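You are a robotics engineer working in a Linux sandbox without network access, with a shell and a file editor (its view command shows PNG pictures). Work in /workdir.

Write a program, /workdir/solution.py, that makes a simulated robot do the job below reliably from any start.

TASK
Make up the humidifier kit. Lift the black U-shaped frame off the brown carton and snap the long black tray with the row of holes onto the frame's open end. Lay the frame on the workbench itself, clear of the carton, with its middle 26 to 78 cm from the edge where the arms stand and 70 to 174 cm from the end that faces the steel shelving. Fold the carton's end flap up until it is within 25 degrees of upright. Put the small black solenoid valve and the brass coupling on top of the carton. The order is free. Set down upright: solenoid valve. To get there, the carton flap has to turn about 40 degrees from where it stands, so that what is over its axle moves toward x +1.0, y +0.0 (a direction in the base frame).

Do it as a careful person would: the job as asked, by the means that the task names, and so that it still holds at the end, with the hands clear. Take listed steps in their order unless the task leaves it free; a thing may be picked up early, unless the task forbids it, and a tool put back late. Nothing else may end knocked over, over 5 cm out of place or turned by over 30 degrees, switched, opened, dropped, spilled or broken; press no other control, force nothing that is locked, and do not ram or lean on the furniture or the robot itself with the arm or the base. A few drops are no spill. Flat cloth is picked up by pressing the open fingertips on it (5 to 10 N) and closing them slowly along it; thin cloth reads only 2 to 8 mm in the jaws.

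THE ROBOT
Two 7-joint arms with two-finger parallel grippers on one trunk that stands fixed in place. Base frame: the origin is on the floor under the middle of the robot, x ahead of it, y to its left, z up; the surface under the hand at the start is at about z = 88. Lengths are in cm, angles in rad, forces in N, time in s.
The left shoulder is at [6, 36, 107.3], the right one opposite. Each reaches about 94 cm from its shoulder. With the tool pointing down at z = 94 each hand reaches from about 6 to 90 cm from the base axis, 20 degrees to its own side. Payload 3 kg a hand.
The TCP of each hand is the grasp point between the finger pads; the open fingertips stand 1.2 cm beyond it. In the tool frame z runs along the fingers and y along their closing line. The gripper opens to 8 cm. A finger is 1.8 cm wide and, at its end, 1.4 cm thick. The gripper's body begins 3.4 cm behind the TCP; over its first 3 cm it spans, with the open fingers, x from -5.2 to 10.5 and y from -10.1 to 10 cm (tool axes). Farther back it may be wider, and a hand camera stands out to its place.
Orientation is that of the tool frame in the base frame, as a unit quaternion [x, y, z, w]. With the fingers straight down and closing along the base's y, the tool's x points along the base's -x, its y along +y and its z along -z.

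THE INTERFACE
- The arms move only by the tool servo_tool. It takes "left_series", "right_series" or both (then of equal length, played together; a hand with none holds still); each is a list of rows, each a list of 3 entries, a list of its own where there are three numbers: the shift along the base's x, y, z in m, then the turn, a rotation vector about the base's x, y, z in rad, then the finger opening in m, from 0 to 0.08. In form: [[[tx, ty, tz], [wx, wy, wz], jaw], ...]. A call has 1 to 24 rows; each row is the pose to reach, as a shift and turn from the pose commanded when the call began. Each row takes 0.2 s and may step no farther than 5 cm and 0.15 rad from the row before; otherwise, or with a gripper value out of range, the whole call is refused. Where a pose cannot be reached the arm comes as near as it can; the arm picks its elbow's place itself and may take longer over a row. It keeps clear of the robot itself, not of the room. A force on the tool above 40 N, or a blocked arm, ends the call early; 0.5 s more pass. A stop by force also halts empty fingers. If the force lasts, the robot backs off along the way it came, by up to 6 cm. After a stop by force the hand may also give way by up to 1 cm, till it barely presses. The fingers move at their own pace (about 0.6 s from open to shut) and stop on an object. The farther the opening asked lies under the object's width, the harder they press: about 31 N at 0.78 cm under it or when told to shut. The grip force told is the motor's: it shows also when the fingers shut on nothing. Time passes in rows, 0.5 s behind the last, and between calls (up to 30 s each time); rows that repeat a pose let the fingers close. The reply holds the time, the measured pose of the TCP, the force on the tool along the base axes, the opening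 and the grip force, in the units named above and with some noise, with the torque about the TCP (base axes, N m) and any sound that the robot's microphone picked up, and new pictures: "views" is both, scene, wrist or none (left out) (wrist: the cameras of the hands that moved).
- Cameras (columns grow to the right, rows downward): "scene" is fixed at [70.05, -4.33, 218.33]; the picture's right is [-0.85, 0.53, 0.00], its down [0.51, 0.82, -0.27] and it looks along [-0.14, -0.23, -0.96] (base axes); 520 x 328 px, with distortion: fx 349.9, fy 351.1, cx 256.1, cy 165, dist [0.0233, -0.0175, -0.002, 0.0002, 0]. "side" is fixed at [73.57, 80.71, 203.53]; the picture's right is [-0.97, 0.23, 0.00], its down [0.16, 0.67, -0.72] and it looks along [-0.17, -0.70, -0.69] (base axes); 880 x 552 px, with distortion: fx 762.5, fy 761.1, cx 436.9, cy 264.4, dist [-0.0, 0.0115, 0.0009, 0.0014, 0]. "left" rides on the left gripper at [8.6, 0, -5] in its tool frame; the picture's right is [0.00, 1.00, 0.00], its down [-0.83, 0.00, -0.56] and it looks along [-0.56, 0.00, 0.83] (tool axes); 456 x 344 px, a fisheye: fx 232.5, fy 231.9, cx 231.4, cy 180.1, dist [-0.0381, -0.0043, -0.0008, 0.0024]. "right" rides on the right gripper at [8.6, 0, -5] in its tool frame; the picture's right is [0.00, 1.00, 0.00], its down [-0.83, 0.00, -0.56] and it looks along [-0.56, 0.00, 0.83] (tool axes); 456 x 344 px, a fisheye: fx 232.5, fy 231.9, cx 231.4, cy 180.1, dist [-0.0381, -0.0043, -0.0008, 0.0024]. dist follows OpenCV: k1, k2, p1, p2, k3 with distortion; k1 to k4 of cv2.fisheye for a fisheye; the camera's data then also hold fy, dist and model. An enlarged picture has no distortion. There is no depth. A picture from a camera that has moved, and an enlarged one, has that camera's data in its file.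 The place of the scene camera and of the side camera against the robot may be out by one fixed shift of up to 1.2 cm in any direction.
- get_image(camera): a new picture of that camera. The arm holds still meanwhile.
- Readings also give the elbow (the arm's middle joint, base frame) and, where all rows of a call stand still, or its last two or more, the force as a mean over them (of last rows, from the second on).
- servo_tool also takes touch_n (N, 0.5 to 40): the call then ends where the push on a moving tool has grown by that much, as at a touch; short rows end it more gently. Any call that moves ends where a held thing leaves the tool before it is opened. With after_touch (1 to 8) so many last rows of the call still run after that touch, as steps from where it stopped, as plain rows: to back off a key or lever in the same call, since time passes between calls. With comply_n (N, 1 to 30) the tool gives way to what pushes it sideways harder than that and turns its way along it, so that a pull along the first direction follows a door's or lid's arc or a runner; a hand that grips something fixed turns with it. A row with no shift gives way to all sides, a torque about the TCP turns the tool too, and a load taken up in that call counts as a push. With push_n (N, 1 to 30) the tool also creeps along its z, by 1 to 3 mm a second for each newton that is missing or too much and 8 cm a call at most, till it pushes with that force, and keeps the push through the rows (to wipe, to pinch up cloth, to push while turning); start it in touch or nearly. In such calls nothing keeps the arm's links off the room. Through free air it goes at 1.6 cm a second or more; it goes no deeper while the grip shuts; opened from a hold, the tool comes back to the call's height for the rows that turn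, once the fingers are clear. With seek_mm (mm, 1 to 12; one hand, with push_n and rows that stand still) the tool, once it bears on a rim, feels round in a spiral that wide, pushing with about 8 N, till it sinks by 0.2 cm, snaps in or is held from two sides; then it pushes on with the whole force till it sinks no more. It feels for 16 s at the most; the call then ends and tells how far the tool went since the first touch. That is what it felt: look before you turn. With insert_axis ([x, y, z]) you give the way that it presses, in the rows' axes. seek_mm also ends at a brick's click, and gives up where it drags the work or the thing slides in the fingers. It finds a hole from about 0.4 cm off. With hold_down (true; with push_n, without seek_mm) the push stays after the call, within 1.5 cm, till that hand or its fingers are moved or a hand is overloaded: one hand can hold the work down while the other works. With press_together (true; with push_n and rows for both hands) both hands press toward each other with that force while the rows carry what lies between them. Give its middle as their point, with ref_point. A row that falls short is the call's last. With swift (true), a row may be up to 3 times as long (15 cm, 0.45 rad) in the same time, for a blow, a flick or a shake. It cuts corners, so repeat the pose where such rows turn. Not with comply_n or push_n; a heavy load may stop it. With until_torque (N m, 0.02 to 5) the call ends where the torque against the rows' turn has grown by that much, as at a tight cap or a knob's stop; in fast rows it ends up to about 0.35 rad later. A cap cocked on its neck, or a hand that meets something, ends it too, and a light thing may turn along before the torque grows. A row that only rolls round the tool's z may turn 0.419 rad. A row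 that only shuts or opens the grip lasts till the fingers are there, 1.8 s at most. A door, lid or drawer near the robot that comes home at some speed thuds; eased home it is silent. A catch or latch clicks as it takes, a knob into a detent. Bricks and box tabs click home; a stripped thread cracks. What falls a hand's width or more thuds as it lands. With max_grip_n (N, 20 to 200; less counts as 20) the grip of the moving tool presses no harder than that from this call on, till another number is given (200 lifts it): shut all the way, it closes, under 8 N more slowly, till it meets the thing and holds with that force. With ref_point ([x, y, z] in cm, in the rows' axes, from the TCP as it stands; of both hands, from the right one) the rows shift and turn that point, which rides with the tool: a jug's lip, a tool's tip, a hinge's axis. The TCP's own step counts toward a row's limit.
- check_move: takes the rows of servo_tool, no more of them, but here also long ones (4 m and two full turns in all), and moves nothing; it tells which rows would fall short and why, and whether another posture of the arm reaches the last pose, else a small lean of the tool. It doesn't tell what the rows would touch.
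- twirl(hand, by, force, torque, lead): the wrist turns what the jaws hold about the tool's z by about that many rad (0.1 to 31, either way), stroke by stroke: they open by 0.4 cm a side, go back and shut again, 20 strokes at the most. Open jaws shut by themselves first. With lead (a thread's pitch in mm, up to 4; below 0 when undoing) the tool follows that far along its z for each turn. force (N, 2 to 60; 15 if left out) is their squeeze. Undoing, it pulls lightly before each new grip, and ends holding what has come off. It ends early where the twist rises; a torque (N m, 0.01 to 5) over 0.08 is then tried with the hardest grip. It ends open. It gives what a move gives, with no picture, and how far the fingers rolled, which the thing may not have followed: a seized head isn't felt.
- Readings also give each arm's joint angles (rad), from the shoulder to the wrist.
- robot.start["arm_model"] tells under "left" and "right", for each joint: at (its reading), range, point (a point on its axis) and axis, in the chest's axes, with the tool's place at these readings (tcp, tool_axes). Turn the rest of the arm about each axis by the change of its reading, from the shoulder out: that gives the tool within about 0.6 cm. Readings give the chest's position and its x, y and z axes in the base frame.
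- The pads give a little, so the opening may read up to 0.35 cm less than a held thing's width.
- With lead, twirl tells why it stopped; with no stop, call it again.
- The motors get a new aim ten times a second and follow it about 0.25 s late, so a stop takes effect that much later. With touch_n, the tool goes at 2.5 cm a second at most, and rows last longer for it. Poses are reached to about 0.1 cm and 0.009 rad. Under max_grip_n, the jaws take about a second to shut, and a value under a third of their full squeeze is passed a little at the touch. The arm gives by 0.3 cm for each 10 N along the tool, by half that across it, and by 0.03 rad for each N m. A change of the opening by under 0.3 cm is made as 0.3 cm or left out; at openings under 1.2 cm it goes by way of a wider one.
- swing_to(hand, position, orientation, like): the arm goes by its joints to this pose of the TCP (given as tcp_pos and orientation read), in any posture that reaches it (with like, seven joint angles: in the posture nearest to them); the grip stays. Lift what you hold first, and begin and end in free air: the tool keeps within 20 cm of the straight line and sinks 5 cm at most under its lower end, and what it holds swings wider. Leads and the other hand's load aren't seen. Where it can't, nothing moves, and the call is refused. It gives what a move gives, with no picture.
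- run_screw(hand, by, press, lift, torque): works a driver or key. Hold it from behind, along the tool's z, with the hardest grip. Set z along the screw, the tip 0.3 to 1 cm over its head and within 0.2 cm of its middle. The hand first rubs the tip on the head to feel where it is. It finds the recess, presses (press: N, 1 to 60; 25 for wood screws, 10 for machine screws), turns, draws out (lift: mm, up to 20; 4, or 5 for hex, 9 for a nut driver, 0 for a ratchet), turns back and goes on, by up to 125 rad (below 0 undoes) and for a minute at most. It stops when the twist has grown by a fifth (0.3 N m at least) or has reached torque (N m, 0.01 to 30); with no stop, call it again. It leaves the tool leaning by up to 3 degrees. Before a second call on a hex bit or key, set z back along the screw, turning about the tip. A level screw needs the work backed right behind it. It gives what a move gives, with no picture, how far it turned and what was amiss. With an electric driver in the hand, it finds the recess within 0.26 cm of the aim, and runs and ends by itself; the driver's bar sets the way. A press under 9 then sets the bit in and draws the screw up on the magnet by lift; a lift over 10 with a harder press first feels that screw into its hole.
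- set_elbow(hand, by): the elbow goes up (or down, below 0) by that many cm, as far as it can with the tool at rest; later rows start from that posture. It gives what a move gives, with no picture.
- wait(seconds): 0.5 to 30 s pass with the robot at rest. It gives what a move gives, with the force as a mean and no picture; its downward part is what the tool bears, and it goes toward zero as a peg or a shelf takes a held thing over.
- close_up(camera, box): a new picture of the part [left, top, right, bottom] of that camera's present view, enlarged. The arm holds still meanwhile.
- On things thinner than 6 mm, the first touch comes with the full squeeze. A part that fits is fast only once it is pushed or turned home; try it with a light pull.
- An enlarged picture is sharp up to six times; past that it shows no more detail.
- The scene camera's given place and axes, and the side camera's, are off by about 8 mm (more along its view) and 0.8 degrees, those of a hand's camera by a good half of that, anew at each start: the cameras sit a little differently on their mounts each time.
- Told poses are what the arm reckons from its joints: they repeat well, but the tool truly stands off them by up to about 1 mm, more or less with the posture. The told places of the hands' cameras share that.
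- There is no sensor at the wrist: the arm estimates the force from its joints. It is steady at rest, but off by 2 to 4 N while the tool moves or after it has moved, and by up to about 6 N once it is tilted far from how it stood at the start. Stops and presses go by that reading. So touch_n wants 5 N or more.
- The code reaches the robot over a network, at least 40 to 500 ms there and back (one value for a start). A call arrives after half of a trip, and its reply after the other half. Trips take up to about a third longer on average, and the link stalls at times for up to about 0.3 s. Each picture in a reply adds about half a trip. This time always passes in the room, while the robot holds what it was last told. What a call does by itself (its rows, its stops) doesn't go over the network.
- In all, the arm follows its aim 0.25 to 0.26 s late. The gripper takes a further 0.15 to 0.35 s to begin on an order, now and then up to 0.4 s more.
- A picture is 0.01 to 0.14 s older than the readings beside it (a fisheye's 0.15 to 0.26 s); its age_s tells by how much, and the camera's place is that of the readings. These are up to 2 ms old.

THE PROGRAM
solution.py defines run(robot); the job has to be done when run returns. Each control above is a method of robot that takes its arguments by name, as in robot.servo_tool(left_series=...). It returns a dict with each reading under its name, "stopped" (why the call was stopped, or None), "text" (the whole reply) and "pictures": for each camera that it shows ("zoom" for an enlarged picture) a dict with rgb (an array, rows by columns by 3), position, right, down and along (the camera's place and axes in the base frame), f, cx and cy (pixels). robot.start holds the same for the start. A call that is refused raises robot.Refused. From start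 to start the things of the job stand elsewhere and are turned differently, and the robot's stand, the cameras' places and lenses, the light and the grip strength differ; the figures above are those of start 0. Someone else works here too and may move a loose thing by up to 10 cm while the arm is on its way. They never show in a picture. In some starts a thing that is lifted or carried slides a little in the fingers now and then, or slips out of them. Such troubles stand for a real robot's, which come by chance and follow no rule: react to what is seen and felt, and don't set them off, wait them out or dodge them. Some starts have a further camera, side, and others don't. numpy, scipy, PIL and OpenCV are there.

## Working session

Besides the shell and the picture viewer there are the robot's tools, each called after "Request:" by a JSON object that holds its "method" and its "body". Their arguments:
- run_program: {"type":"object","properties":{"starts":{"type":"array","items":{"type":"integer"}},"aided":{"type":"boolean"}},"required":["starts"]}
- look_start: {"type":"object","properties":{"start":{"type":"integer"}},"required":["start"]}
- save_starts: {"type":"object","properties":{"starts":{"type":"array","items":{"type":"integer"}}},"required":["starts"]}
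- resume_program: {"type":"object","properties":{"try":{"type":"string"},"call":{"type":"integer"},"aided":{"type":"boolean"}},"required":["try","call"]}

Start 0 reads:
time: 0.0
left_tcp_pos: [51.18, 11.63, 120.29]
left_orientation: [0.0, 1.0, 0.0, 0.0]
left_wrist_force: [0.0, 0.0, 0.0]
left_torque: [0.0, 0.0, 0.0]
left_width: 8.0
left_grasp_force: 0.0
left_joint angles: [0.389, -0.155, 0.098, 1.906, 0.016, 1.389, 0.482]
left_elbow: [8.69, 34.0, 139.8]
right_tcp_pos: [47.77, -33.14, 120.32]
right_orientation: [0.001, 1.0, -0.001, 0.0]
right_wrist_force: [0.0, 0.0, 0.0]
right_torque: [0.0, 0.0, 0.0]
right_width: 8.0
right_grasp_force: 0.0
right_joint angles: [0.002, -0.445, 0.056, 2.185, 0.023, 1.401, 0.049]
right_elbow: [-0.2, -35.6, 139.39]
chest position: [-0.02, 0.01, 107.32]
chest axes: [[1.0, -0.0002, 0.0], [0.0002, 1.0, 0.0], [0.0, 0.0, 1.0]]
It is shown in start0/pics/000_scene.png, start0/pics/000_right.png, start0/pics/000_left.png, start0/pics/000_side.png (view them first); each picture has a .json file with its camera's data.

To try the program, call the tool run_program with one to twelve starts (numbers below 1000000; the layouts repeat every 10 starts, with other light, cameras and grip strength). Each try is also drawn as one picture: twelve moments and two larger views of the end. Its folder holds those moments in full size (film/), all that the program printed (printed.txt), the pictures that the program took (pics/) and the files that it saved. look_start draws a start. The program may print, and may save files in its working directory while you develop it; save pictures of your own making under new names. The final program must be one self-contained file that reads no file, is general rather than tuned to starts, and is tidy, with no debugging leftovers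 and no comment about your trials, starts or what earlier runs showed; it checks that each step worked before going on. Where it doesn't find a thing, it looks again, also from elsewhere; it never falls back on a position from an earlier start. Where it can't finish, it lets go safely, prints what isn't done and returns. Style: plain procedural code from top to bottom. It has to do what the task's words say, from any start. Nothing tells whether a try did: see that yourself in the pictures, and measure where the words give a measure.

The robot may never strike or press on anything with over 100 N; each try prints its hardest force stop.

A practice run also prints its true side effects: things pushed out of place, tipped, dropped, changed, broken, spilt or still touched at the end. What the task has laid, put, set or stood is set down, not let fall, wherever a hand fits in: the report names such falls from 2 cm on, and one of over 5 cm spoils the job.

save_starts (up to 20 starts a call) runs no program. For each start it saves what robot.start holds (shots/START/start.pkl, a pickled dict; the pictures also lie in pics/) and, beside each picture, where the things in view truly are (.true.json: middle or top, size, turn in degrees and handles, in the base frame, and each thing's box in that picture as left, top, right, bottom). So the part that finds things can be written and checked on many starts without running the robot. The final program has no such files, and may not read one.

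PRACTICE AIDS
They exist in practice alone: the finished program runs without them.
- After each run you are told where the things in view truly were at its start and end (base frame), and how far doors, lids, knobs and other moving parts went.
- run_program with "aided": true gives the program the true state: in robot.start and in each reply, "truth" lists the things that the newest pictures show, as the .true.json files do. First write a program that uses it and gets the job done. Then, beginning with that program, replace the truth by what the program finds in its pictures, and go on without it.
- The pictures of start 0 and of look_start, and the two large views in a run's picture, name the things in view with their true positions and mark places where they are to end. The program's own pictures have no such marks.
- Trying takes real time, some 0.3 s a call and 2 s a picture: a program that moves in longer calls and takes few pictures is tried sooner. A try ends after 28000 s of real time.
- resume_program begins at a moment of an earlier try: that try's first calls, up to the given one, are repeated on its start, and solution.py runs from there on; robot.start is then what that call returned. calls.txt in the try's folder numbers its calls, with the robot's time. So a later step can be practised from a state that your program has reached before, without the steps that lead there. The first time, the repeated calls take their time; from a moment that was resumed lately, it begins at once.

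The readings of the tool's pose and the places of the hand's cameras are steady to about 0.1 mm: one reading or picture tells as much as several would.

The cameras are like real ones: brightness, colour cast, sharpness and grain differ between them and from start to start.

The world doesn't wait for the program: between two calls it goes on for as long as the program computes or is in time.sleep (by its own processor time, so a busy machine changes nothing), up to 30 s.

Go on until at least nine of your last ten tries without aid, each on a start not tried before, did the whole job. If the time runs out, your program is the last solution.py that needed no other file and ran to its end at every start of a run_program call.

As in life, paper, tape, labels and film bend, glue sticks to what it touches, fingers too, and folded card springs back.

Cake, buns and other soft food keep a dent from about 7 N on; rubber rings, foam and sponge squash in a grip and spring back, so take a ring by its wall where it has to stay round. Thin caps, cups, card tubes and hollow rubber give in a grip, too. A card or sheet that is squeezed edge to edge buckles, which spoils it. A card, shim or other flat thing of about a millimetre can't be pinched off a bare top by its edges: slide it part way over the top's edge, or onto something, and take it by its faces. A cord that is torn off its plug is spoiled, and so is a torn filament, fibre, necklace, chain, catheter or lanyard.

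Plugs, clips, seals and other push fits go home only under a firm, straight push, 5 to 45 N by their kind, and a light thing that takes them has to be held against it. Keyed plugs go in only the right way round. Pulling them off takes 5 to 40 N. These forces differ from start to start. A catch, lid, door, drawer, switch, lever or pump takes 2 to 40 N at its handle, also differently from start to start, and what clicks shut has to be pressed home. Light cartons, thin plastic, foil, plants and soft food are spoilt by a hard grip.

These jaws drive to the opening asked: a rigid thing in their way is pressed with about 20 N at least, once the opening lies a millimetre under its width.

```bash
cd /workdir; ls -laR . | head -50; cat start0/pics/*.json
```

```text
.:
total 16
drwxr-xr-x  4 agent agent 4096 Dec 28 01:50 .
drwxr-xr-x 22 root  root  4096 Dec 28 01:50 ..
drwxr-xr-x  2 agent agent 4096 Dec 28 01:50 pics
drwxr-xr-x  3 agent agent 4096 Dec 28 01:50 start0

./pics:
total 8
drwxr-xr-x 2 agent agent 4096 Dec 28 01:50 .
drwxr-xr-x 4 agent agent 4096 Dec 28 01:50 ..

./start0:
total 12
drwxr-xr-x 3 agent agent 4096 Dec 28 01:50 .
drwxr-xr-x 4 agent agent 4096 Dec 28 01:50 ..
drwxr-xr-x 2 agent agent 4096 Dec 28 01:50 pics

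./start0/pics:
total 1392
drwxr-xr-x 2 agent agent   4096 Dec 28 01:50 .
drwxr-xr-x 3 agent agent   4096 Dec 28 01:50 ..
-rw-r--r-- 1 agent agent    271 Jan  1  1970 000_left.json
-rw-r--r-- 1 agent agent 228225 Jan  1  1970 000_left.png
-rw-r--r-- 1 agent agent    273 Jan  1  1970 000_right.json
-rw-r--r-- 1 agent agent 259563 Jan  1  1970 000_right.png
-rw-r--r-- 1 agent agent    273 Jan  1  1970 000_scene.json
-rw-r--r-- 1 agent agent 264715 Jan  1  1970 000_scene.png
-rw-r--r-- 1 agent agent    271 Jan  1  1970 000_side.json
-rw-r--r-- 1 agent agent 642946 Jan  1  1970 000_side.png
{"position": [42.57, 11.64, 125.32], "right": [-0.0007, 1.0, 0.0001], "down": [0.8268, 0.0005, 0.5625], "along": [0.5625, 0.0005, -0.8268], "f": 232.5, "cx": 231.4, "cy": 180.1, "fy": 231.9, "dist": [-0.0381, -0.0043, -0.0008, 0.0024], "model": "fisheye", "age_s": 0.197}{"position": [39.15, -33.08, 125.4], "right": [-0.0001, 1.0, -0.0016], "down": [0.8266, 0.0009, 0.5627], "along": [0.5628, -0.0012, -0.8267], "f": 232.5, "cx": 231.4, "cy": 180.1, "fy": 231.9, "dist": [-0.0381, -0.0043, -0.0008, 0.0024], "model": "fisheye", "age_s": 0.195}{"position": [70.05, -4.33, 218.33], "right": [-0.8484, 0.5294, 0.0], "down": [0.5103, 0.8178, -0.2663], "along": [-0.141, -0.2259, -0.9639], "f": 349.9, "cx": 256.1, "cy": 165.0, "fy": 351.1, "dist": [0.0233, -0.0175, -0.002, 0.0002, 0], "model": "radial", "age_s": 0.124}{"position": [73.57, 80.71, 203.53], "right": [-0.9735, 0.2286, 0.0], "down": [0.1581, 0.6734, -0.7222], "along": [-0.1651, -0.7031, -0.6917], "f": 762.5, "cx": 436.9, "cy": 264.4, "fy": 761.1, "dist": [-0.0, 0.0115, 0.0009, 0.0014, 0], "model": "radial", "age_s": 0.129}
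```

View /workdir/start0/pics/000_scene.png

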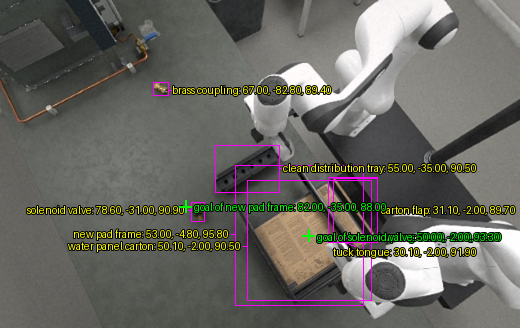

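View /workdir/start0/pics/000_side.png

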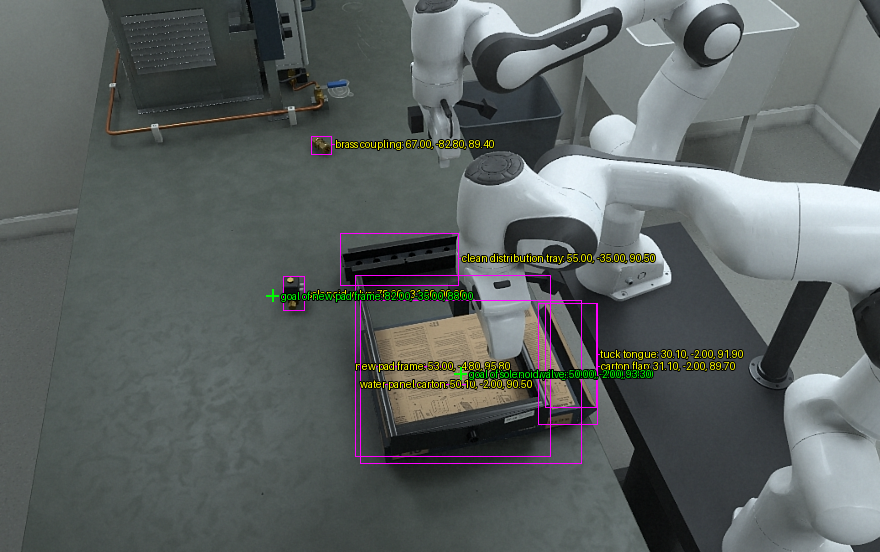

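View /workdir/start0/pics/000_left.png

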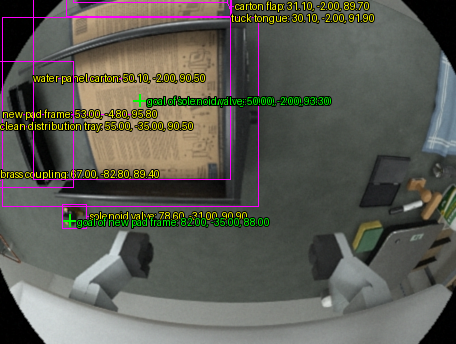

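View /workdir/start0/pics/000_right.png

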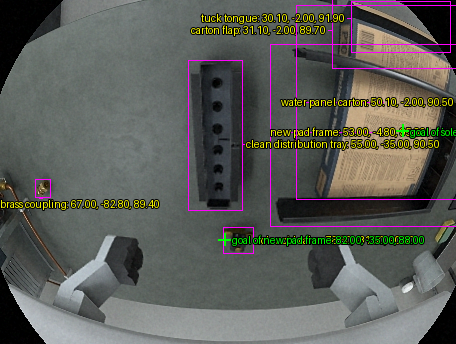

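Request:
{"method": "save_starts", "body": {"starts": [0,1,2,3,4,5,6,7,8,9]}}

```text
shots/0: start.pkl, pics/000_scene.true.json, pics/000_right.true.json, pics/000_left.true.json, pics/000_side.true.json
shots/1: start.pkl, pics/000_scene.true.json, pics/000_right.true.json, pics/000_left.true.json, pics/000_side.true.json
shots/2: start.pkl, pics/000_scene.true.json, pics/000_right.true.json, pics/000_left.true.json, pics/000_side.true.json
shots/3: start.pkl, pics/000_scene.true.json, pics/000_right.true.json, pics/000_left.true.json, pics/000_side.true.json
shots/4: start.pkl, pics/000_scene.true.json, pics/000_right.true.json, pics/000_left.true.json, pics/000_side.true.json
shots/5: start.pkl, pics/000_scene.true.json, pics/000_right.true.json, pics/000_left.true.json, pics/000_side.true.json
shots/6: start.pkl, pics/000_scene.true.json, pics/000_right.true.json, pics/000_left.true.json, pics/000_side.true.json
shots/7: start.pkl, pics/000_scene.true.json, pics/000_right.true.json, pics/000_left.true.json, pics/000_side.true.json
shots/8: start.pkl, pics/000_scene.true.json, pics/000_right.true.json, pics/000_left.true.json, pics/000_side.true.json
shots/9: start.pkl, pics/000_scene.true.json, pics/000_right.true.json, pics/000_left.true.json, pics/000_side.true.json
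```

```bash
cd /workdir; nproc; free -g; python3 -V; python3 -c "import cv2, scipy, numpy; print(cv2.__version__, scipy.__version__, numpy.__version__)"; pip list 2>/dev/null
```

```text
2
               total        used        free      shared  buff/cache   available
Mem:               3           0           3           0           0           3
Swap:              0           0           0
Python 3.13.15
4.12.0 1.16.1 2.3.5
```

```bash
cd /workdir; ls shots/0/pics; cat shots/0/pics/000_side.true.json; echo; python3 -c "
import pickle
s=pickle.load(open('shots/0/start.pkl','rb'))
for k,v in s.items():
    if k=='pictures':
        for c,p in v.items():
            print(c,{a:(b if a!='rgb' else b.shape) for a,b in p.items()})
    else: print(k,repr(v))
"
```

```text
000_left.json
000_left.png
000_left.true.json
000_right.json
000_right.png
000_right.true.json
000_scene.json
000_scene.png
000_scene.true.json
000_side.json
000_side.png
000_side.true.json
{"time_s": 0.0, "things": [{"name": "new pad frame", "centre": [53.0, -4.8, 95.8], "size": [27.2, 5.7, 39.6], "yaw": 180.0, "tilt": 90, "foot_top_z": [93.0, 98.7], "box": [355, 275, 550, 456]}, {"name": "grey workbench", "top": [82.0, -35.0, 88.0], "size": [104.0, 52.0], "yaw": -90.0}, {"name": "carton flap", "centre": [31.1, -2.0, 89.7], "moves": "turns", "axis": [0.0, -1.0, 0.0], "pivot": [32.7, -2.0, 88.1], "now": 45.0, "shut_open": [0.0, 170.0], "box": [538, 303, 597, 424]}, {"name": "brass coupling", "centre": [67.0, -82.8, 89.4], "size": [5.2, 3.1, 2.7], "yaw": 117.0, "tilt": 0, "foot_top_z": [88.0, 90.7], "box": [311, 136, 331, 154]}, {"name": "water panel carton", "centre": [50.1, -2.0, 90.5], "size": [34.6, 26.4, 5.0], "yaw": 0.0, "tilt": 0, "foot_top_z": [88.0, 93.0], "box": [360, 300, 581, 463]}, {"name":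 "solenoid valve", "centre": [78.6, -31.0, 90.9], "size": [6.8, 4.0, 5.9], "yaw": 80.0, "tilt": 0, "foot_top_z": [88.0, 93.9], "box": [283, 276, 304, 310]}, {"name": "clean distribution tray", "centre": [55.0, -35.0, 90.5], "size": [26.4, 7.1, 5.0], "yaw": 0.0, "tilt": 0, "foot_top_z": [88.0, 93.0], "box": [340, 233, 458, 285]}, {"name": "tuck tongue", "centre": [30.1, -2.0, 91.9], "moves": "turns", "axis": [0.0, -1.0, 0.0], "pivot": [29.5, -2.0, 91.3], "now": -0.0, "shut_open": [0.0, 95.0], "box": [545, 303, 596, 407]}]}
stopped None
text 'time: 0.0\nleft_tcp_pos: [51.18, 11.63, 120.29]\nleft_orientation: [0.0, 1.0, 0.0, 0.0]\nleft_wrist_force: [0.0, 0.0, 0.0]\nleft_torque: [0.0, 0.0, 0.0]\nleft_width: 8.0\nleft_grasp_force: 0.0\nleft_joint angles: [0.389, -0.155, 0.098, 1.906, 0.016, 1.389, 0.482]\nleft_elbow: [8.69, 34.0, 139.8]\nright_tcp_pos: [47.77, -33.14, 120.32]\nright_orientation: [0.001, 1.0, -0.001, 0.0]\nright_wrist_force: [0.0, 0.0, 0.0]\nright_torque: [0.0, 0.0, 0.0]\nright_width: 8.0\nright_grasp_force: 0.0\nright_joint angles: [0.002, -0.445, 0.056, 2.185, 0.023, 1.401, 0.049]\nright_elbow: [-0.2, -35.6, 139.39]\nchest position: [-0.02, 0.01, 107.32]\nchest axes: [[1.0, -0.0002, 0.0], [0.0002, 1.0, 0.0], [0.0, 0.0, 1.0]]'
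time 0.0
left_tcp_pos [51.18, 11.63, 120.29]
left_orientation [0.0, 1.0, 0.0, 0.0]
left_wrist_force [0.0, 0.0, 0.0]
left_torque [0.0, 0.0, 0.0]
left_width 8.0
left_grasp_force 0.0
left_joint angles [0.389, -0.155, 0.098, 1.906, 0.016, 1.389, 0.482]
left_elbow [8.69, 34.0, 139.8]
right_tcp_pos [47.77, -33.14, 120.32]
right_orientation [0.001, 1.0, -0.001, 0.0]
right_wrist_force [0.0, 0.0, 0.0]
right_torque [0.0, 0.0, 0.0]
right_width 8.0
right_grasp_force 0.0
right_joint angles [0.002, -0.445, 0.056, 2.185, 0.023, 1.401, 0.049]
right_elbow [-0.2, -35.6, 139.39]
chest position [-0.02, 0.01, 107.32]
chest axes [[1.0, -0.0002, 0.0], [0.0002, 1.0, 0.0], [0.0, 0.0, 1.0]]
scene {'position': array([ 70.05,  -4.33, 218.33]), 'right': array([-0.8484,  0.5294,  0.    ]), 'down': array([ 0.5103,  0.8178, -0.2663]), 'along': array([-0.141 , -0.2259, -0.9639]), 'f': 349.9, 'cx': 256.1, 'cy': 165.0, 'fy': 351.1, 'dist': array([ 0.0233, -0.0175, -0.002 ,  0.0002,  0.    ]), 'model': 'radial', 'age_s': 0.124, 'rgb': (328, 520, 3)}
right {'position': array([ 39.15, -33.08, 125.4 ]), 'right': array([-1.0e-04,  1.0e+00, -1.6e-03]), 'down': array([0.8266, 0.0009, 0.5627]), 'along': array([ 0.5628, -0.0012, -0.8267]), 'f': 232.5, 'cx': 231.4, 'cy': 180.1, 'fy': 231.9, 'dist': array([-0.0381, -0.0043, -0.0008,  0.0024]), 'model': 'fisheye', 'age_s': 0.195, 'rgb': (344, 456, 3)}
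left {'position': array([ 42.57,  11.64, 125.32]), 'right': array([-7.e-04,  1.e+00,  1.e-04]), 'down': array([8.268e-01, 5.000e-04, 5.625e-01]), 'along': array([ 5.625e-01,  5.000e-04, -8.268e-01]), 'f': 232.5, 'cx': 231.4, 'cy': 180.1, 'fy': 231.9, 'dist': array([-0.0381, -0.0043, -0.0008,  0.0024]), 'model': 'fisheye', 'age_s': 0.197, 'rgb': (344, 456, 3)}
side {'position': array([ 73.57,  80.71, 203.53]), 'right': array([-0.9735,  0.2286,  0.    ]), 'down': array([ 0.1581,  0.6734, -0.7222]), 'along': array([-0.1651, -0.7031, -0.6917]), 'f': 762.5, 'cx': 436.9, 'cy': 264.4, 'fy': 761.1, 'dist': array([-0.    ,  0.0115,  0.0009,  0.0014,  0.    ]), 'model': 'radial', 'age_s': 0.129, 'rgb': (552, 880, 3)}
arm_model {'left': {'at': [0.38903, -0.15551, 0.09721, 1.90677, 0.01518, 1.39015, 0.48189], 'range': [[-2.86234, 2.86234], [-1.72788, 1.72788], [-2.86234, 2.86234], [0.10472, 3.03687], [-2.86234, 2.86234], [-0.57596, 3.12414], [-3.64774, 2.07694]], 'point': [[6.0, 36.0, 0.0], [6.0, 36.0, 0.0], [1.47, 37.86, 31.22], [8.67, 34.04, 32.49], [43.39, 15.72, 33.69], [43.39, 15.72, 33.69], [51.19, 11.64, 22.99]], 'axis': [[0.0, 0.0, -1.0], [0.3794, 0.9253, 0.0], [0.1433, -0.0588, -0.9879], [0.4663, 0.8845, 0.015], [-0.8714, 0.4563, 0.1801], [0.4639, 0.8859, 0.0002], [0.0003, -0.0003, 1.0]], 'slides': [False, False, False, False, False, False, False], 'tcp': [51.18, 11.64, 12.99], 'tool_axes': [[-1.0, 0.0005, 0.0003], [0.0005, 1.0, 0.0003], [-0.0003, 0.0003, -1.0]]}, 'right': {'at': [0.0014, -0.44558, 0.05498, 2.18533, 0.02251, 1.40185, 0.048], 'range': [[-2.86234, 2.86234], [-1.72788, 1.72788], [-2.86234, 2.86234], [0.10472, 3.03687], [-2.86234, 2.86234], [-0.57596, 3.12414], [-3.64774, 2.07694]], 'point': [[6.0, -36.0, 0.0], [6.0, -36.0, 0.0], [-7.62, -36.02, 28.51], [-0.19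, -35.56, 32.06], [39.0, -33.51, 33.72], [39.0, -33.51, 33.72], [47.79, -33.11, 23.02]], 'axis': [[0.0, 0.0, 1.0], [-0.0014, 1.0, 0.0], [-0.431, -0.0006, 0.9023], [-0.051, 0.9984, -0.0237], [0.9846, 0.0463, -0.1686], [-0.0473, 0.9989, -0.0015], [-0.0004, -0.0015, -1.0]], 'slides': [False, False, False, False, False, False, False], 'tcp': [47.78, -33.13, 13.02], 'tool_axes': [[-1.0, 0.0008, 0.0004], [0.0008, 1.0, -0.0015], [-0.0004, -0.0015, -1.0]]}}
```

```bash
cd /workdir; python3 -c "
import pickle,json,glob
for i in range(10):
    s=pickle.load(open(f'shots/{i}/start.pkl','rb'))
    print('START',i,s['left_tcp_pos'],s['right_tcp_pos'],[ (c,p['position'],p['rgb'].shape) for c,p in s['pictures'].items() if c in('scene','side')])
    seen={}
    for f in glob.glob(f'shots/{i}/pics/*.true.json'):
        t=json.load(open(f))
        for o in (t if isinstance(t,list) else t.get('things',t)):
            seen[o['name']]=o
    for n in sorted(seen):
        print('  ',{k:v for k,v in seen[n].items() if k not in ('box',)})
"
```

```text
START 0 [51.18, 11.63, 120.29] [47.77, -33.14, 120.32] [('scene', array([ 70.05,  -4.33, 218.33]), (328, 520, 3)), ('side', array([ 73.57,  80.71, 203.53]), (552, 880, 3))]
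   {'name': 'brass coupling', 'centre': [67.0, -82.8, 89.4], 'size': [5.2, 3.1, 2.7], 'yaw': 117.0, 'tilt': 0, 'foot_top_z': [88.0, 90.7]}
   {'name': 'carton flap', 'centre': [31.1, -2.0, 89.7], 'moves': 'turns', 'axis': [0.0, -1.0, 0.0], 'pivot': [32.7, -2.0, 88.1], 'now': 45.0, 'shut_open': [0.0, 170.0]}
   {'name': 'clean distribution tray', 'centre': [55.0, -35.0, 90.5], 'size': [26.4, 7.1, 5.0], 'yaw': 0.0, 'tilt': 0, 'foot_top_z': [88.0, 93.0]}
   {'name': 'grey workbench', 'top': [82.0, -35.0, 88.0], 'size': [104.0, 52.0], 'yaw': -90.0}
   {'name': 'new pad frame', 'centre': [53.0, -4.8, 95.8], 'size': [27.2, 5.7, 39.6], 'yaw': 180.0, 'tilt': 90, 'foot_top_z': [93.0, 98.7]}
   {'name': 'solenoid valve', 'centre': [78.6, -31.0, 90.9], 'size': [6.8, 4.0, 5.9], 'yaw': 80.0, 'tilt': 0, 'foot_top_z': [88.0, 93.9]}
   {'name': 'tuck tongue', 'centre': [30.1, -2.0, 91.9], 'moves': 'turns', 'axis': [0.0, -1.0, 0.0], 'pivot': [29.5, -2.0, 91.3], 'now': -0.0, 'shut_open': [0.0, 95.0]}
   {'name': 'water panel carton', 'centre': [50.1, -2.0, 90.5], 'size': [34.6, 26.4, 5.0], 'yaw': 0.0, 'tilt': 0, 'foot_top_z': [88.0, 93.0]}
START 1 [63.64, 14.94, 111.87] [43.63, -30.14, 118.21] [('scene', array([ 48.09, -23.17, 222.47]), (328, 520, 3)), ('side', array([  36.63, -130.98,  171.41]), (552, 880, 3))]
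   {'name': 'brass coupling', 'centre': [68.6, -58.8, 89.4], 'size': [5.2, 3.1, 2.7], 'yaw': -162.0, 'tilt': 0, 'foot_top_z': [88.0, 90.7]}
   {'name': 'carton flap', 'centre': [26.1, -2.0, 89.7], 'moves': 'turns', 'axis': [0.0, -1.0, 0.0], 'pivot': [27.7, -2.0, 88.1], 'now': 45.0, 'shut_open': [0.0, 170.0]}
   {'name': 'clean distribution tray', 'centre': [50.0, -35.0, 90.5], 'size': [26.4, 7.1, 5.0], 'yaw': 0.0, 'tilt': 0, 'foot_top_z': [88.0, 93.0]}
   {'name': 'grey workbench', 'top': [77.0, -35.0, 88.0], 'size': [104.0, 52.0], 'yaw': -90.0}
   {'name': 'ink pad', 'centre': [60.4, 48.5, 88.6], 'size': [11.0, 7.2, 1.2], 'yaw': -90.0, 'tilt': 0, 'foot_top_z': [88.0, 89.2]}
   {'name': 'ink pad lid', 'centre': [67.8, 48.5, 88.2], 'moves': 'turns', 'axis': [0.0, 1.0, 0.0], 'pivot': [64.1, 48.5, 88.8], 'now': 180.0, 'shut_open': [0.0, 180.0]}
   {'name': 'new pad frame', 'centre': [48.0, -4.8, 95.8], 'size': [27.2, 5.7, 39.6], 'yaw': 180.0, 'tilt': 90, 'foot_top_z': [93.0, 98.7]}
   {'name': 'solenoid valve', 'centre': [74.4, -32.6, 90.9], 'size': [6.8, 4.0, 5.9], 'yaw': -81.0, 'tilt': 0, 'foot_top_z': [88.0, 93.9]}
   {'name': 'tuck tongue', 'centre': [25.1, -2.0, 91.9], 'moves': 'turns', 'axis': [0.0, -1.0, 0.0], 'pivot': [24.5, -2.0, 91.3], 'now': -0.0, 'shut_open': [0.0, 95.0]}
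   {'name': 'water panel carton', 'centre': [45.1, -2.0, 90.5], 'size': [34.6, 26.4, 5.0], 'yaw': 0.0, 'tilt': 0, 'foot_top_z': [88.0, 93.0]}
START 2 [54.28, 3.73, 115.45] [56.91, -40.64, 122.58] [('scene', array([ 17.45, -41.6 , 217.26]), (328, 520, 3)), ('side', array([  29.44, -124.06,  178.2 ]), (552, 880, 3))]
   {'name': 'brass coupling', 'centre': [36.0, -64.9, 89.4], 'size': [5.2, 3.1, 2.7], 'yaw': -34.0, 'tilt': 0, 'foot_top_z': [88.0, 90.7]}
   {'name': 'carton flap', 'centre': [26.1, -2.0, 89.7], 'moves': 'turns', 'axis': [0.0, -1.0, 0.0], 'pivot': [27.7, -2.0, 88.1], 'now': 45.0, 'shut_open': [0.0, 170.0]}
   {'name': 'clean distribution tray', 'centre': [50.0, -35.0, 90.5], 'size': [26.4, 7.1, 5.0], 'yaw': 0.0, 'tilt': 0, 'foot_top_z': [88.0, 93.0]}
   {'name': 'grey workbench', 'top': [77.0, -35.0, 88.0], 'size': [104.0, 52.0], 'yaw': -90.0}
   {'name': 'new pad frame', 'centre': [48.0, -4.8, 95.8], 'size': [27.2, 5.7, 39.6], 'yaw': 180.0, 'tilt': 90, 'foot_top_z': [93.0, 98.7]}
   {'name': 'solenoid valve', 'centre': [54.9, -47.7, 90.9], 'size': [6.8, 4.0, 5.9], 'yaw': -19.0, 'tilt': 0, 'foot_top_z': [88.0, 93.9]}
   {'name': 'tuck tongue', 'centre': [25.1, -2.0, 91.9], 'moves': 'turns', 'axis': [0.0, -1.0, 0.0], 'pivot': [24.5, -2.0, 91.3], 'now': -0.0, 'shut_open': [0.0, 95.0]}
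   {'name': 'water panel carton', 'centre': [45.1, -2.0, 90.5], 'size': [34.6, 26.4, 5.0], 'yaw': 0.0, 'tilt': 0, 'foot_top_z': [88.0, 93.0]}
START 3 [62.26, 11.46, 115.52] [54.15, -36.38, 122.46] [('scene', array([ 79.01, -29.43, 219.97]), (328, 520, 3)), ('side', array([  29.75, -144.52,  209.17]), (552, 880, 3))]
   {'name': 'brass coupling', 'centre': [67.1, -66.9, 89.4], 'size': [5.2, 3.1, 2.7], 'yaw': -112.0, 'tilt': 0, 'foot_top_z': [88.0, 90.7]}
   {'name': 'carton flap', 'centre': [26.1, -2.0, 89.7], 'moves': 'turns', 'axis': [0.0, -1.0, 0.0], 'pivot': [27.7, -2.0, 88.1], 'now': 45.0, 'shut_open': [0.0, 170.0]}
   {'name': 'clean distribution tray', 'centre': [50.0, -35.0, 90.5], 'size': [26.4, 7.1, 5.0], 'yaw': 0.0, 'tilt': 0, 'foot_top_z': [88.0, 93.0]}
   {'name': 'grey workbench', 'top': [77.0, -35.0, 88.0], 'size': [104.0, 52.0], 'yaw': -90.0}
   {'name': 'new pad frame', 'centre': [48.0, -4.8, 95.8], 'size': [27.2, 5.7, 39.6], 'yaw': 180.0, 'tilt': 90, 'foot_top_z': [93.0, 98.7]}
   {'name': 'solenoid valve', 'centre': [73.9, -29.3, 90.9], 'size': [6.8, 4.0, 5.9], 'yaw': 8.0, 'tilt': 0, 'foot_top_z': [88.0, 93.9]}
   {'name': 'water panel carton', 'centre': [45.1, -2.0, 90.5], 'size': [34.6, 26.4, 5.0], 'yaw': 0.0, 'tilt': 0, 'foot_top_z': [88.0, 93.0]}
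START 4 [65.82, 14.21, 113.2] [42.47, -40.38, 120.43] [('scene', array([ 71.19, -54.89, 220.58]), (328, 520, 3)), ('side', array([  63.94, -136.71,  163.85]), (552, 880, 3))]
   {'name': 'brass coupling', 'centre': [32.8, -55.9, 89.4], 'size': [5.2, 3.1, 2.7], 'yaw': 144.0, 'tilt': 0, 'foot_top_z': [88.0, 90.7]}
   {'name': 'carton flap', 'centre': [31.1, -2.0, 89.7], 'moves': 'turns', 'axis': [0.0, -1.0, 0.0], 'pivot': [32.7, -2.0, 88.1], 'now': 45.0, 'shut_open': [0.0, 170.0]}
   {'name': 'clean distribution tray', 'centre': [55.0, -35.0, 90.5], 'size': [26.4, 7.1, 5.0], 'yaw': 0.0, 'tilt': 0, 'foot_top_z': [88.0, 93.0]}
   {'name': 'grey workbench', 'top': [82.0, -35.0, 88.0], 'size': [104.0, 52.0], 'yaw': -90.0}
   {'name': 'ink pad', 'centre': [65.4, 48.5, 88.6], 'size': [11.0, 7.2, 1.2], 'yaw': -90.0, 'tilt': 0, 'foot_top_z': [88.0, 89.2]}
   {'name': 'ink pad lid', 'centre': [72.8, 48.5, 88.2], 'moves': 'turns', 'axis': [0.0, 1.0, 0.0], 'pivot': [69.1, 48.5, 88.8], 'now': 180.0, 'shut_open': [0.0, 180.0]}
   {'name': 'new pad frame', 'centre': [53.0, -4.8, 95.8], 'size': [27.2, 5.7, 39.6], 'yaw': 180.0, 'tilt': 90, 'foot_top_z': [93.0, 98.7]}
   {'name': 'solenoid valve', 'centre': [79.4, -55.6, 90.9], 'size': [6.8, 4.0, 5.9], 'yaw': -49.0, 'tilt': 0, 'foot_top_z': [88.0, 93.9]}
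   {'name': 'tuck tongue', 'centre': [30.1, -2.0, 91.9], 'moves': 'turns', 'axis': [0.0, -1.0, 0.0], 'pivot': [29.5, -2.0, 91.3], 'now': -0.0, 'shut_open': [0.0, 95.0]}
   {'name': 'water panel carton', 'centre': [50.1, -2.0, 90.5], 'size': [34.6, 26.4, 5.0], 'yaw': 0.0, 'tilt': 0, 'foot_top_z': [88.0, 93.0]}
START 5 [65.38, 21.42, 119.74] [54.54, -24.18, 114.08] [('scene', array([ 54.64, -57.42, 218.76]), (328, 520, 3)), ('side', array([125.47, -20.72, 197.68]), (552, 880, 3))]
   {'name': 'brass coupling', 'centre': [41.2, -72.7, 89.4], 'size': [5.2, 3.1, 2.7], 'yaw': -113.0, 'tilt': 0, 'foot_top_z': [88.0, 90.7]}
   {'name': 'carton flap', 'centre': [26.1, 8.0, 89.7], 'moves': 'turns', 'axis': [0.0, -1.0, 0.0], 'pivot': [27.7, 8.0, 88.1], 'now': 45.0, 'shut_open': [0.0, 170.0]}
   {'name': 'clean distribution tray', 'centre': [50.0, -25.0, 90.5], 'size': [26.4, 7.1, 5.0], 'yaw': 0.0, 'tilt': 0, 'foot_top_z': [88.0, 93.0]}
   {'name': 'grey workbench', 'top': [77.0, -25.0, 88.0], 'size': [104.0, 52.0], 'yaw': -90.0}
   {'name': 'new pad frame', 'centre': [48.0, 5.2, 95.8], 'size': [27.2, 5.7, 39.6], 'yaw': 180.0, 'tilt': 90, 'foot_top_z': [93.0, 98.7]}
   {'name': 'solenoid valve', 'centre': [51.8, -34.1, 90.9], 'size': [6.8, 4.0, 5.9], 'yaw': 6.0, 'tilt': 0, 'foot_top_z': [88.0, 93.9]}
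   {'name': 'water panel carton', 'centre': [45.1, 8.0, 90.5], 'size': [34.6, 26.4, 5.0], 'yaw': 0.0, 'tilt': 0, 'foot_top_z': [88.0, 93.0]}
START 6 [33.53, 2.72, 116.37] [52.62, -38.84, 119.07] [('scene', array([ 75.87, -32.14, 220.6 ]), (328, 520, 3)), ('side', array([ 70.52,  55.6 , 177.91]), (552, 880, 3))]
   {'name': 'brass coupling', 'centre': [33.1, -82.4, 89.4], 'size': [5.2, 3.1, 2.7], 'yaw': -106.0, 'tilt': 0, 'foot_top_z': [88.0, 90.7]}
   {'name': 'carton flap', 'centre': [26.1, -2.0, 89.7], 'moves': 'turns', 'axis': [0.0, -1.0, 0.0], 'pivot': [27.7, -2.0, 88.1], 'now': 45.0, 'shut_open': [0.0, 170.0]}
   {'name': 'clean distribution tray', 'centre': [50.0, -35.0, 90.5], 'size': [26.4, 7.1, 5.0], 'yaw': 0.0, 'tilt': 0, 'foot_top_z': [88.0, 93.0]}
   {'name': 'grey workbench', 'top': [77.0, -35.0, 88.0], 'size': [104.0, 52.0], 'yaw': -90.0}
   {'name': 'new pad frame', 'centre': [48.0, -4.8, 95.8], 'size': [27.2, 5.7, 39.6], 'yaw': 180.0, 'tilt': 90, 'foot_top_z': [93.0, 98.7]}
   {'name': 'solenoid valve', 'centre': [73.1, -40.7, 90.9], 'size': [6.8, 4.0, 5.9], 'yaw': 121.0, 'tilt': 0, 'foot_top_z': [88.0, 93.9]}
   {'name': 'tuck tongue', 'centre': [25.1, -2.0, 91.9], 'moves': 'turns', 'axis': [0.0, -1.0, 0.0], 'pivot': [24.5, -2.0, 91.3], 'now': -0.0, 'shut_open': [0.0, 95.0]}
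   {'name': 'water panel carton', 'centre': [45.1, -2.0, 90.5], 'size': [34.6, 26.4, 5.0], 'yaw': 0.0, 'tilt': 0, 'foot_top_z': [88.0, 93.0]}
START 7 [63.89, 9.37, 116.74] [47.82, -36.5, 115.43] [('scene', array([ 49.99, -17.2 , 222.37]), (328, 520, 3)), ('side', array([  70.07, -129.92,  164.76]), (552, 880, 3))]
   {'name': 'brass coupling', 'centre': [38.7, -70.0, 89.4], 'size': [5.2, 3.1, 2.7], 'yaw': 134.0, 'tilt': 0, 'foot_top_z': [88.0, 90.7]}
   {'name': 'carton flap', 'centre': [26.1, 3.0, 89.7], 'moves': 'turns', 'axis': [0.0, -1.0, 0.0], 'pivot': [27.7, 3.0, 88.1], 'now': 45.0, 'shut_open': [0.0, 170.0]}
   {'name': 'clean distribution tray', 'centre': [50.0, -30.0, 90.5], 'size': [26.4, 7.1, 5.0], 'yaw': 0.0, 'tilt': 0, 'foot_top_z': [88.0, 93.0]}
   {'name': 'grey workbench', 'top': [77.0, -30.0, 88.0], 'size': [104.0, 52.0], 'yaw': -90.0}
   {'name': 'new pad frame', 'centre': [48.0, 0.2, 95.8], 'size': [27.2, 5.7, 39.6], 'yaw': 180.0, 'tilt': 90, 'foot_top_z': [93.0, 98.7]}
   {'name': 'solenoid valve', 'centre': [52.9, -51.2, 90.9], 'size': [6.8, 4.0, 5.9], 'yaw': -148.0, 'tilt': 0, 'foot_top_z': [88.0, 93.9]}
   {'name': 'water panel carton', 'centre': [45.1, 3.0, 90.5], 'size': [34.6, 26.4, 5.0], 'yaw': 0.0, 'tilt': 0, 'foot_top_z': [88.0, 93.0]}
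START 8 [48.52, 0.8, 119.31] [38.81, -38.21, 119.52] [('scene', array([ 51.23, -72.62, 216.63]), (328, 520, 3)), ('side', array([-29.11, -66.9 , 229.76]), (552, 880, 3))]
   {'name': 'brass coupling', 'centre': [30.4, -63.9, 89.4], 'size': [5.2, 3.1, 2.7], 'yaw': 52.0, 'tilt': 0, 'foot_top_z': [88.0, 90.7]}
   {'name': 'carton flap', 'centre': [26.1, -2.0, 89.7], 'moves': 'turns', 'axis': [0.0, -1.0, 0.0], 'pivot': [27.7, -2.0, 88.1], 'now': 45.0, 'shut_open': [0.0, 170.0]}
   {'name': 'clean distribution tray', 'centre': [50.0, -35.0, 90.5], 'size': [26.4, 7.1, 5.0], 'yaw': 0.0, 'tilt': 0, 'foot_top_z': [88.0, 93.0]}
   {'name': 'grey workbench', 'top': [77.0, -35.0, 88.0], 'size': [104.0, 52.0], 'yaw': -90.0}
   {'name': 'new pad frame', 'centre': [48.0, -4.8, 95.8], 'size': [27.2, 5.7, 39.6], 'yaw': 180.0, 'tilt': 90, 'foot_top_z': [93.0, 98.7]}
   {'name': 'new water panel', 'centre': [45.3, -2.0, 90.3], 'size': [25.3, 4.1, 33.3], 'yaw': 90.0, 'tilt': 90, 'foot_top_z': [88.2, 92.3]}
   {'name': 'solenoid valve', 'centre': [60.8, -58.8, 90.9], 'size': [6.8, 4.0, 5.9], 'yaw': -179.0, 'tilt': 0, 'foot_top_z': [88.0, 93.9]}
   {'name': 'tuck tongue', 'centre': [25.1, -2.0, 91.9], 'moves': 'turns', 'axis': [0.0, -1.0, 0.0], 'pivot': [24.5, -2.0, 91.3], 'now': -0.0, 'shut_open': [0.0, 95.0]}
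   {'name': 'water panel carton', 'centre': [45.1, -2.0, 90.5], 'size': [34.6, 26.4, 5.0], 'yaw': 0.0, 'tilt': 0, 'foot_top_z': [88.0, 93.0]}
START 9 [51.69, 15.57, 118.56] [55.52, -30.03, 112.84] [('scene', array([ 58.52,  -9.5 , 221.33]), (328, 520, 3)), ('side', array([107.55, 113.87, 221.18]), (552, 880, 3))]
   {'name': 'brass coupling', 'centre': [58.0, -64.5, 89.4], 'size': [5.2, 3.1, 2.7], 'yaw': -171.0, 'tilt': 0, 'foot_top_z': [88.0, 90.7]}
   {'name': 'carton flap', 'centre': [26.1, 3.0, 89.7], 'moves': 'turns', 'axis': [0.0, -1.0, 0.0], 'pivot': [27.7, 3.0, 88.1], 'now': 45.0, 'shut_open': [0.0, 170.0]}
   {'name': 'clean distribution tray', 'centre': [50.0, -30.0, 90.5], 'size': [26.4, 7.1, 5.0], 'yaw': 0.0, 'tilt': 0, 'foot_top_z': [88.0, 93.0]}
   {'name': 'grey workbench', 'top': [77.0, -30.0, 88.0], 'size': [104.0, 52.0], 'yaw': -90.0}
   {'name': 'new pad frame', 'centre': [48.0, 0.2, 95.8], 'size': [27.2, 5.7, 39.6], 'yaw': 180.0, 'tilt': 90, 'foot_top_z': [93.0, 98.7]}
   {'name': 'solenoid valve', 'centre': [71.7, -25.5, 90.9], 'size': [6.8, 4.0, 5.9], 'yaw': 33.0, 'tilt': 0, 'foot_top_z': [88.0, 93.9]}
   {'name': 'tuck tongue', 'centre': [25.1, 3.0, 91.9], 'moves': 'turns', 'axis': [0.0, -1.0, 0.0], 'pivot': [24.5, 3.0, 91.3], 'now': -0.0, 'shut_open': [0.0, 95.0]}
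   {'name': 'water panel carton', 'centre': [45.1, 3.0, 90.5], 'size': [34.6, 26.4, 5.0], 'yaw': 0.0, 'tilt': 0, 'foot_top_z': [88.0, 93.0]}
```

```bash
cd /workdir; mkdir -p v; cat > mont.py <<'E'
import pickle,cv2,numpy as np,sys
for cam,sc,cols in (('scene',1,3),('side',0.7,3),('right',1,4),('left',1,4)):
    ims=[]
    for i in range(10):
        s=pickle.load(open(f'shots/{i}/start.pkl','rb'))
        im=cv2.resize(s[cam]['rgb'],None,fx=sc,fy=sc,interpolation=cv2.INTER_AREA)[:,:,::-1].copy()
        cv2.putText(im,str(i),(5,20),0,0.7,(0,255,255),2)
        ims.append(im)
    while len(ims)%cols: ims.append(ims[0]*0)
    cv2.imwrite(f'v/m_{cam}.png',np.vstack([np.hstack(ims[i:i+cols]) for i in range(0,len(ims),cols)]))
E
python3 mont.py
```

```text
Traceback (most recent call last):
  File "/workdir/mont.py", line 6, in <module>
    im=cv2.resize(s[cam]['rgb'],None,fx=sc,fy=sc,interpolation=cv2.INTER_AREA)[:,:,::-1].copy()
                  ~^^^^^
KeyError: 'scene'
```

View /workdir/v/m_scene.png

```text
The path /workdir/v/m_scene.png does not exist. Please provide a valid path.
```

View /workdir/v/m_side.png

```text
The path /workdir/v/m_side.png does not exist. Please provide a valid path.
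```

```bash
cd /workdir; sed -i "s/s\[cam\]/s['pictures'][cam]/" mont.py; python3 mont.py
```

```text
(no output)
```

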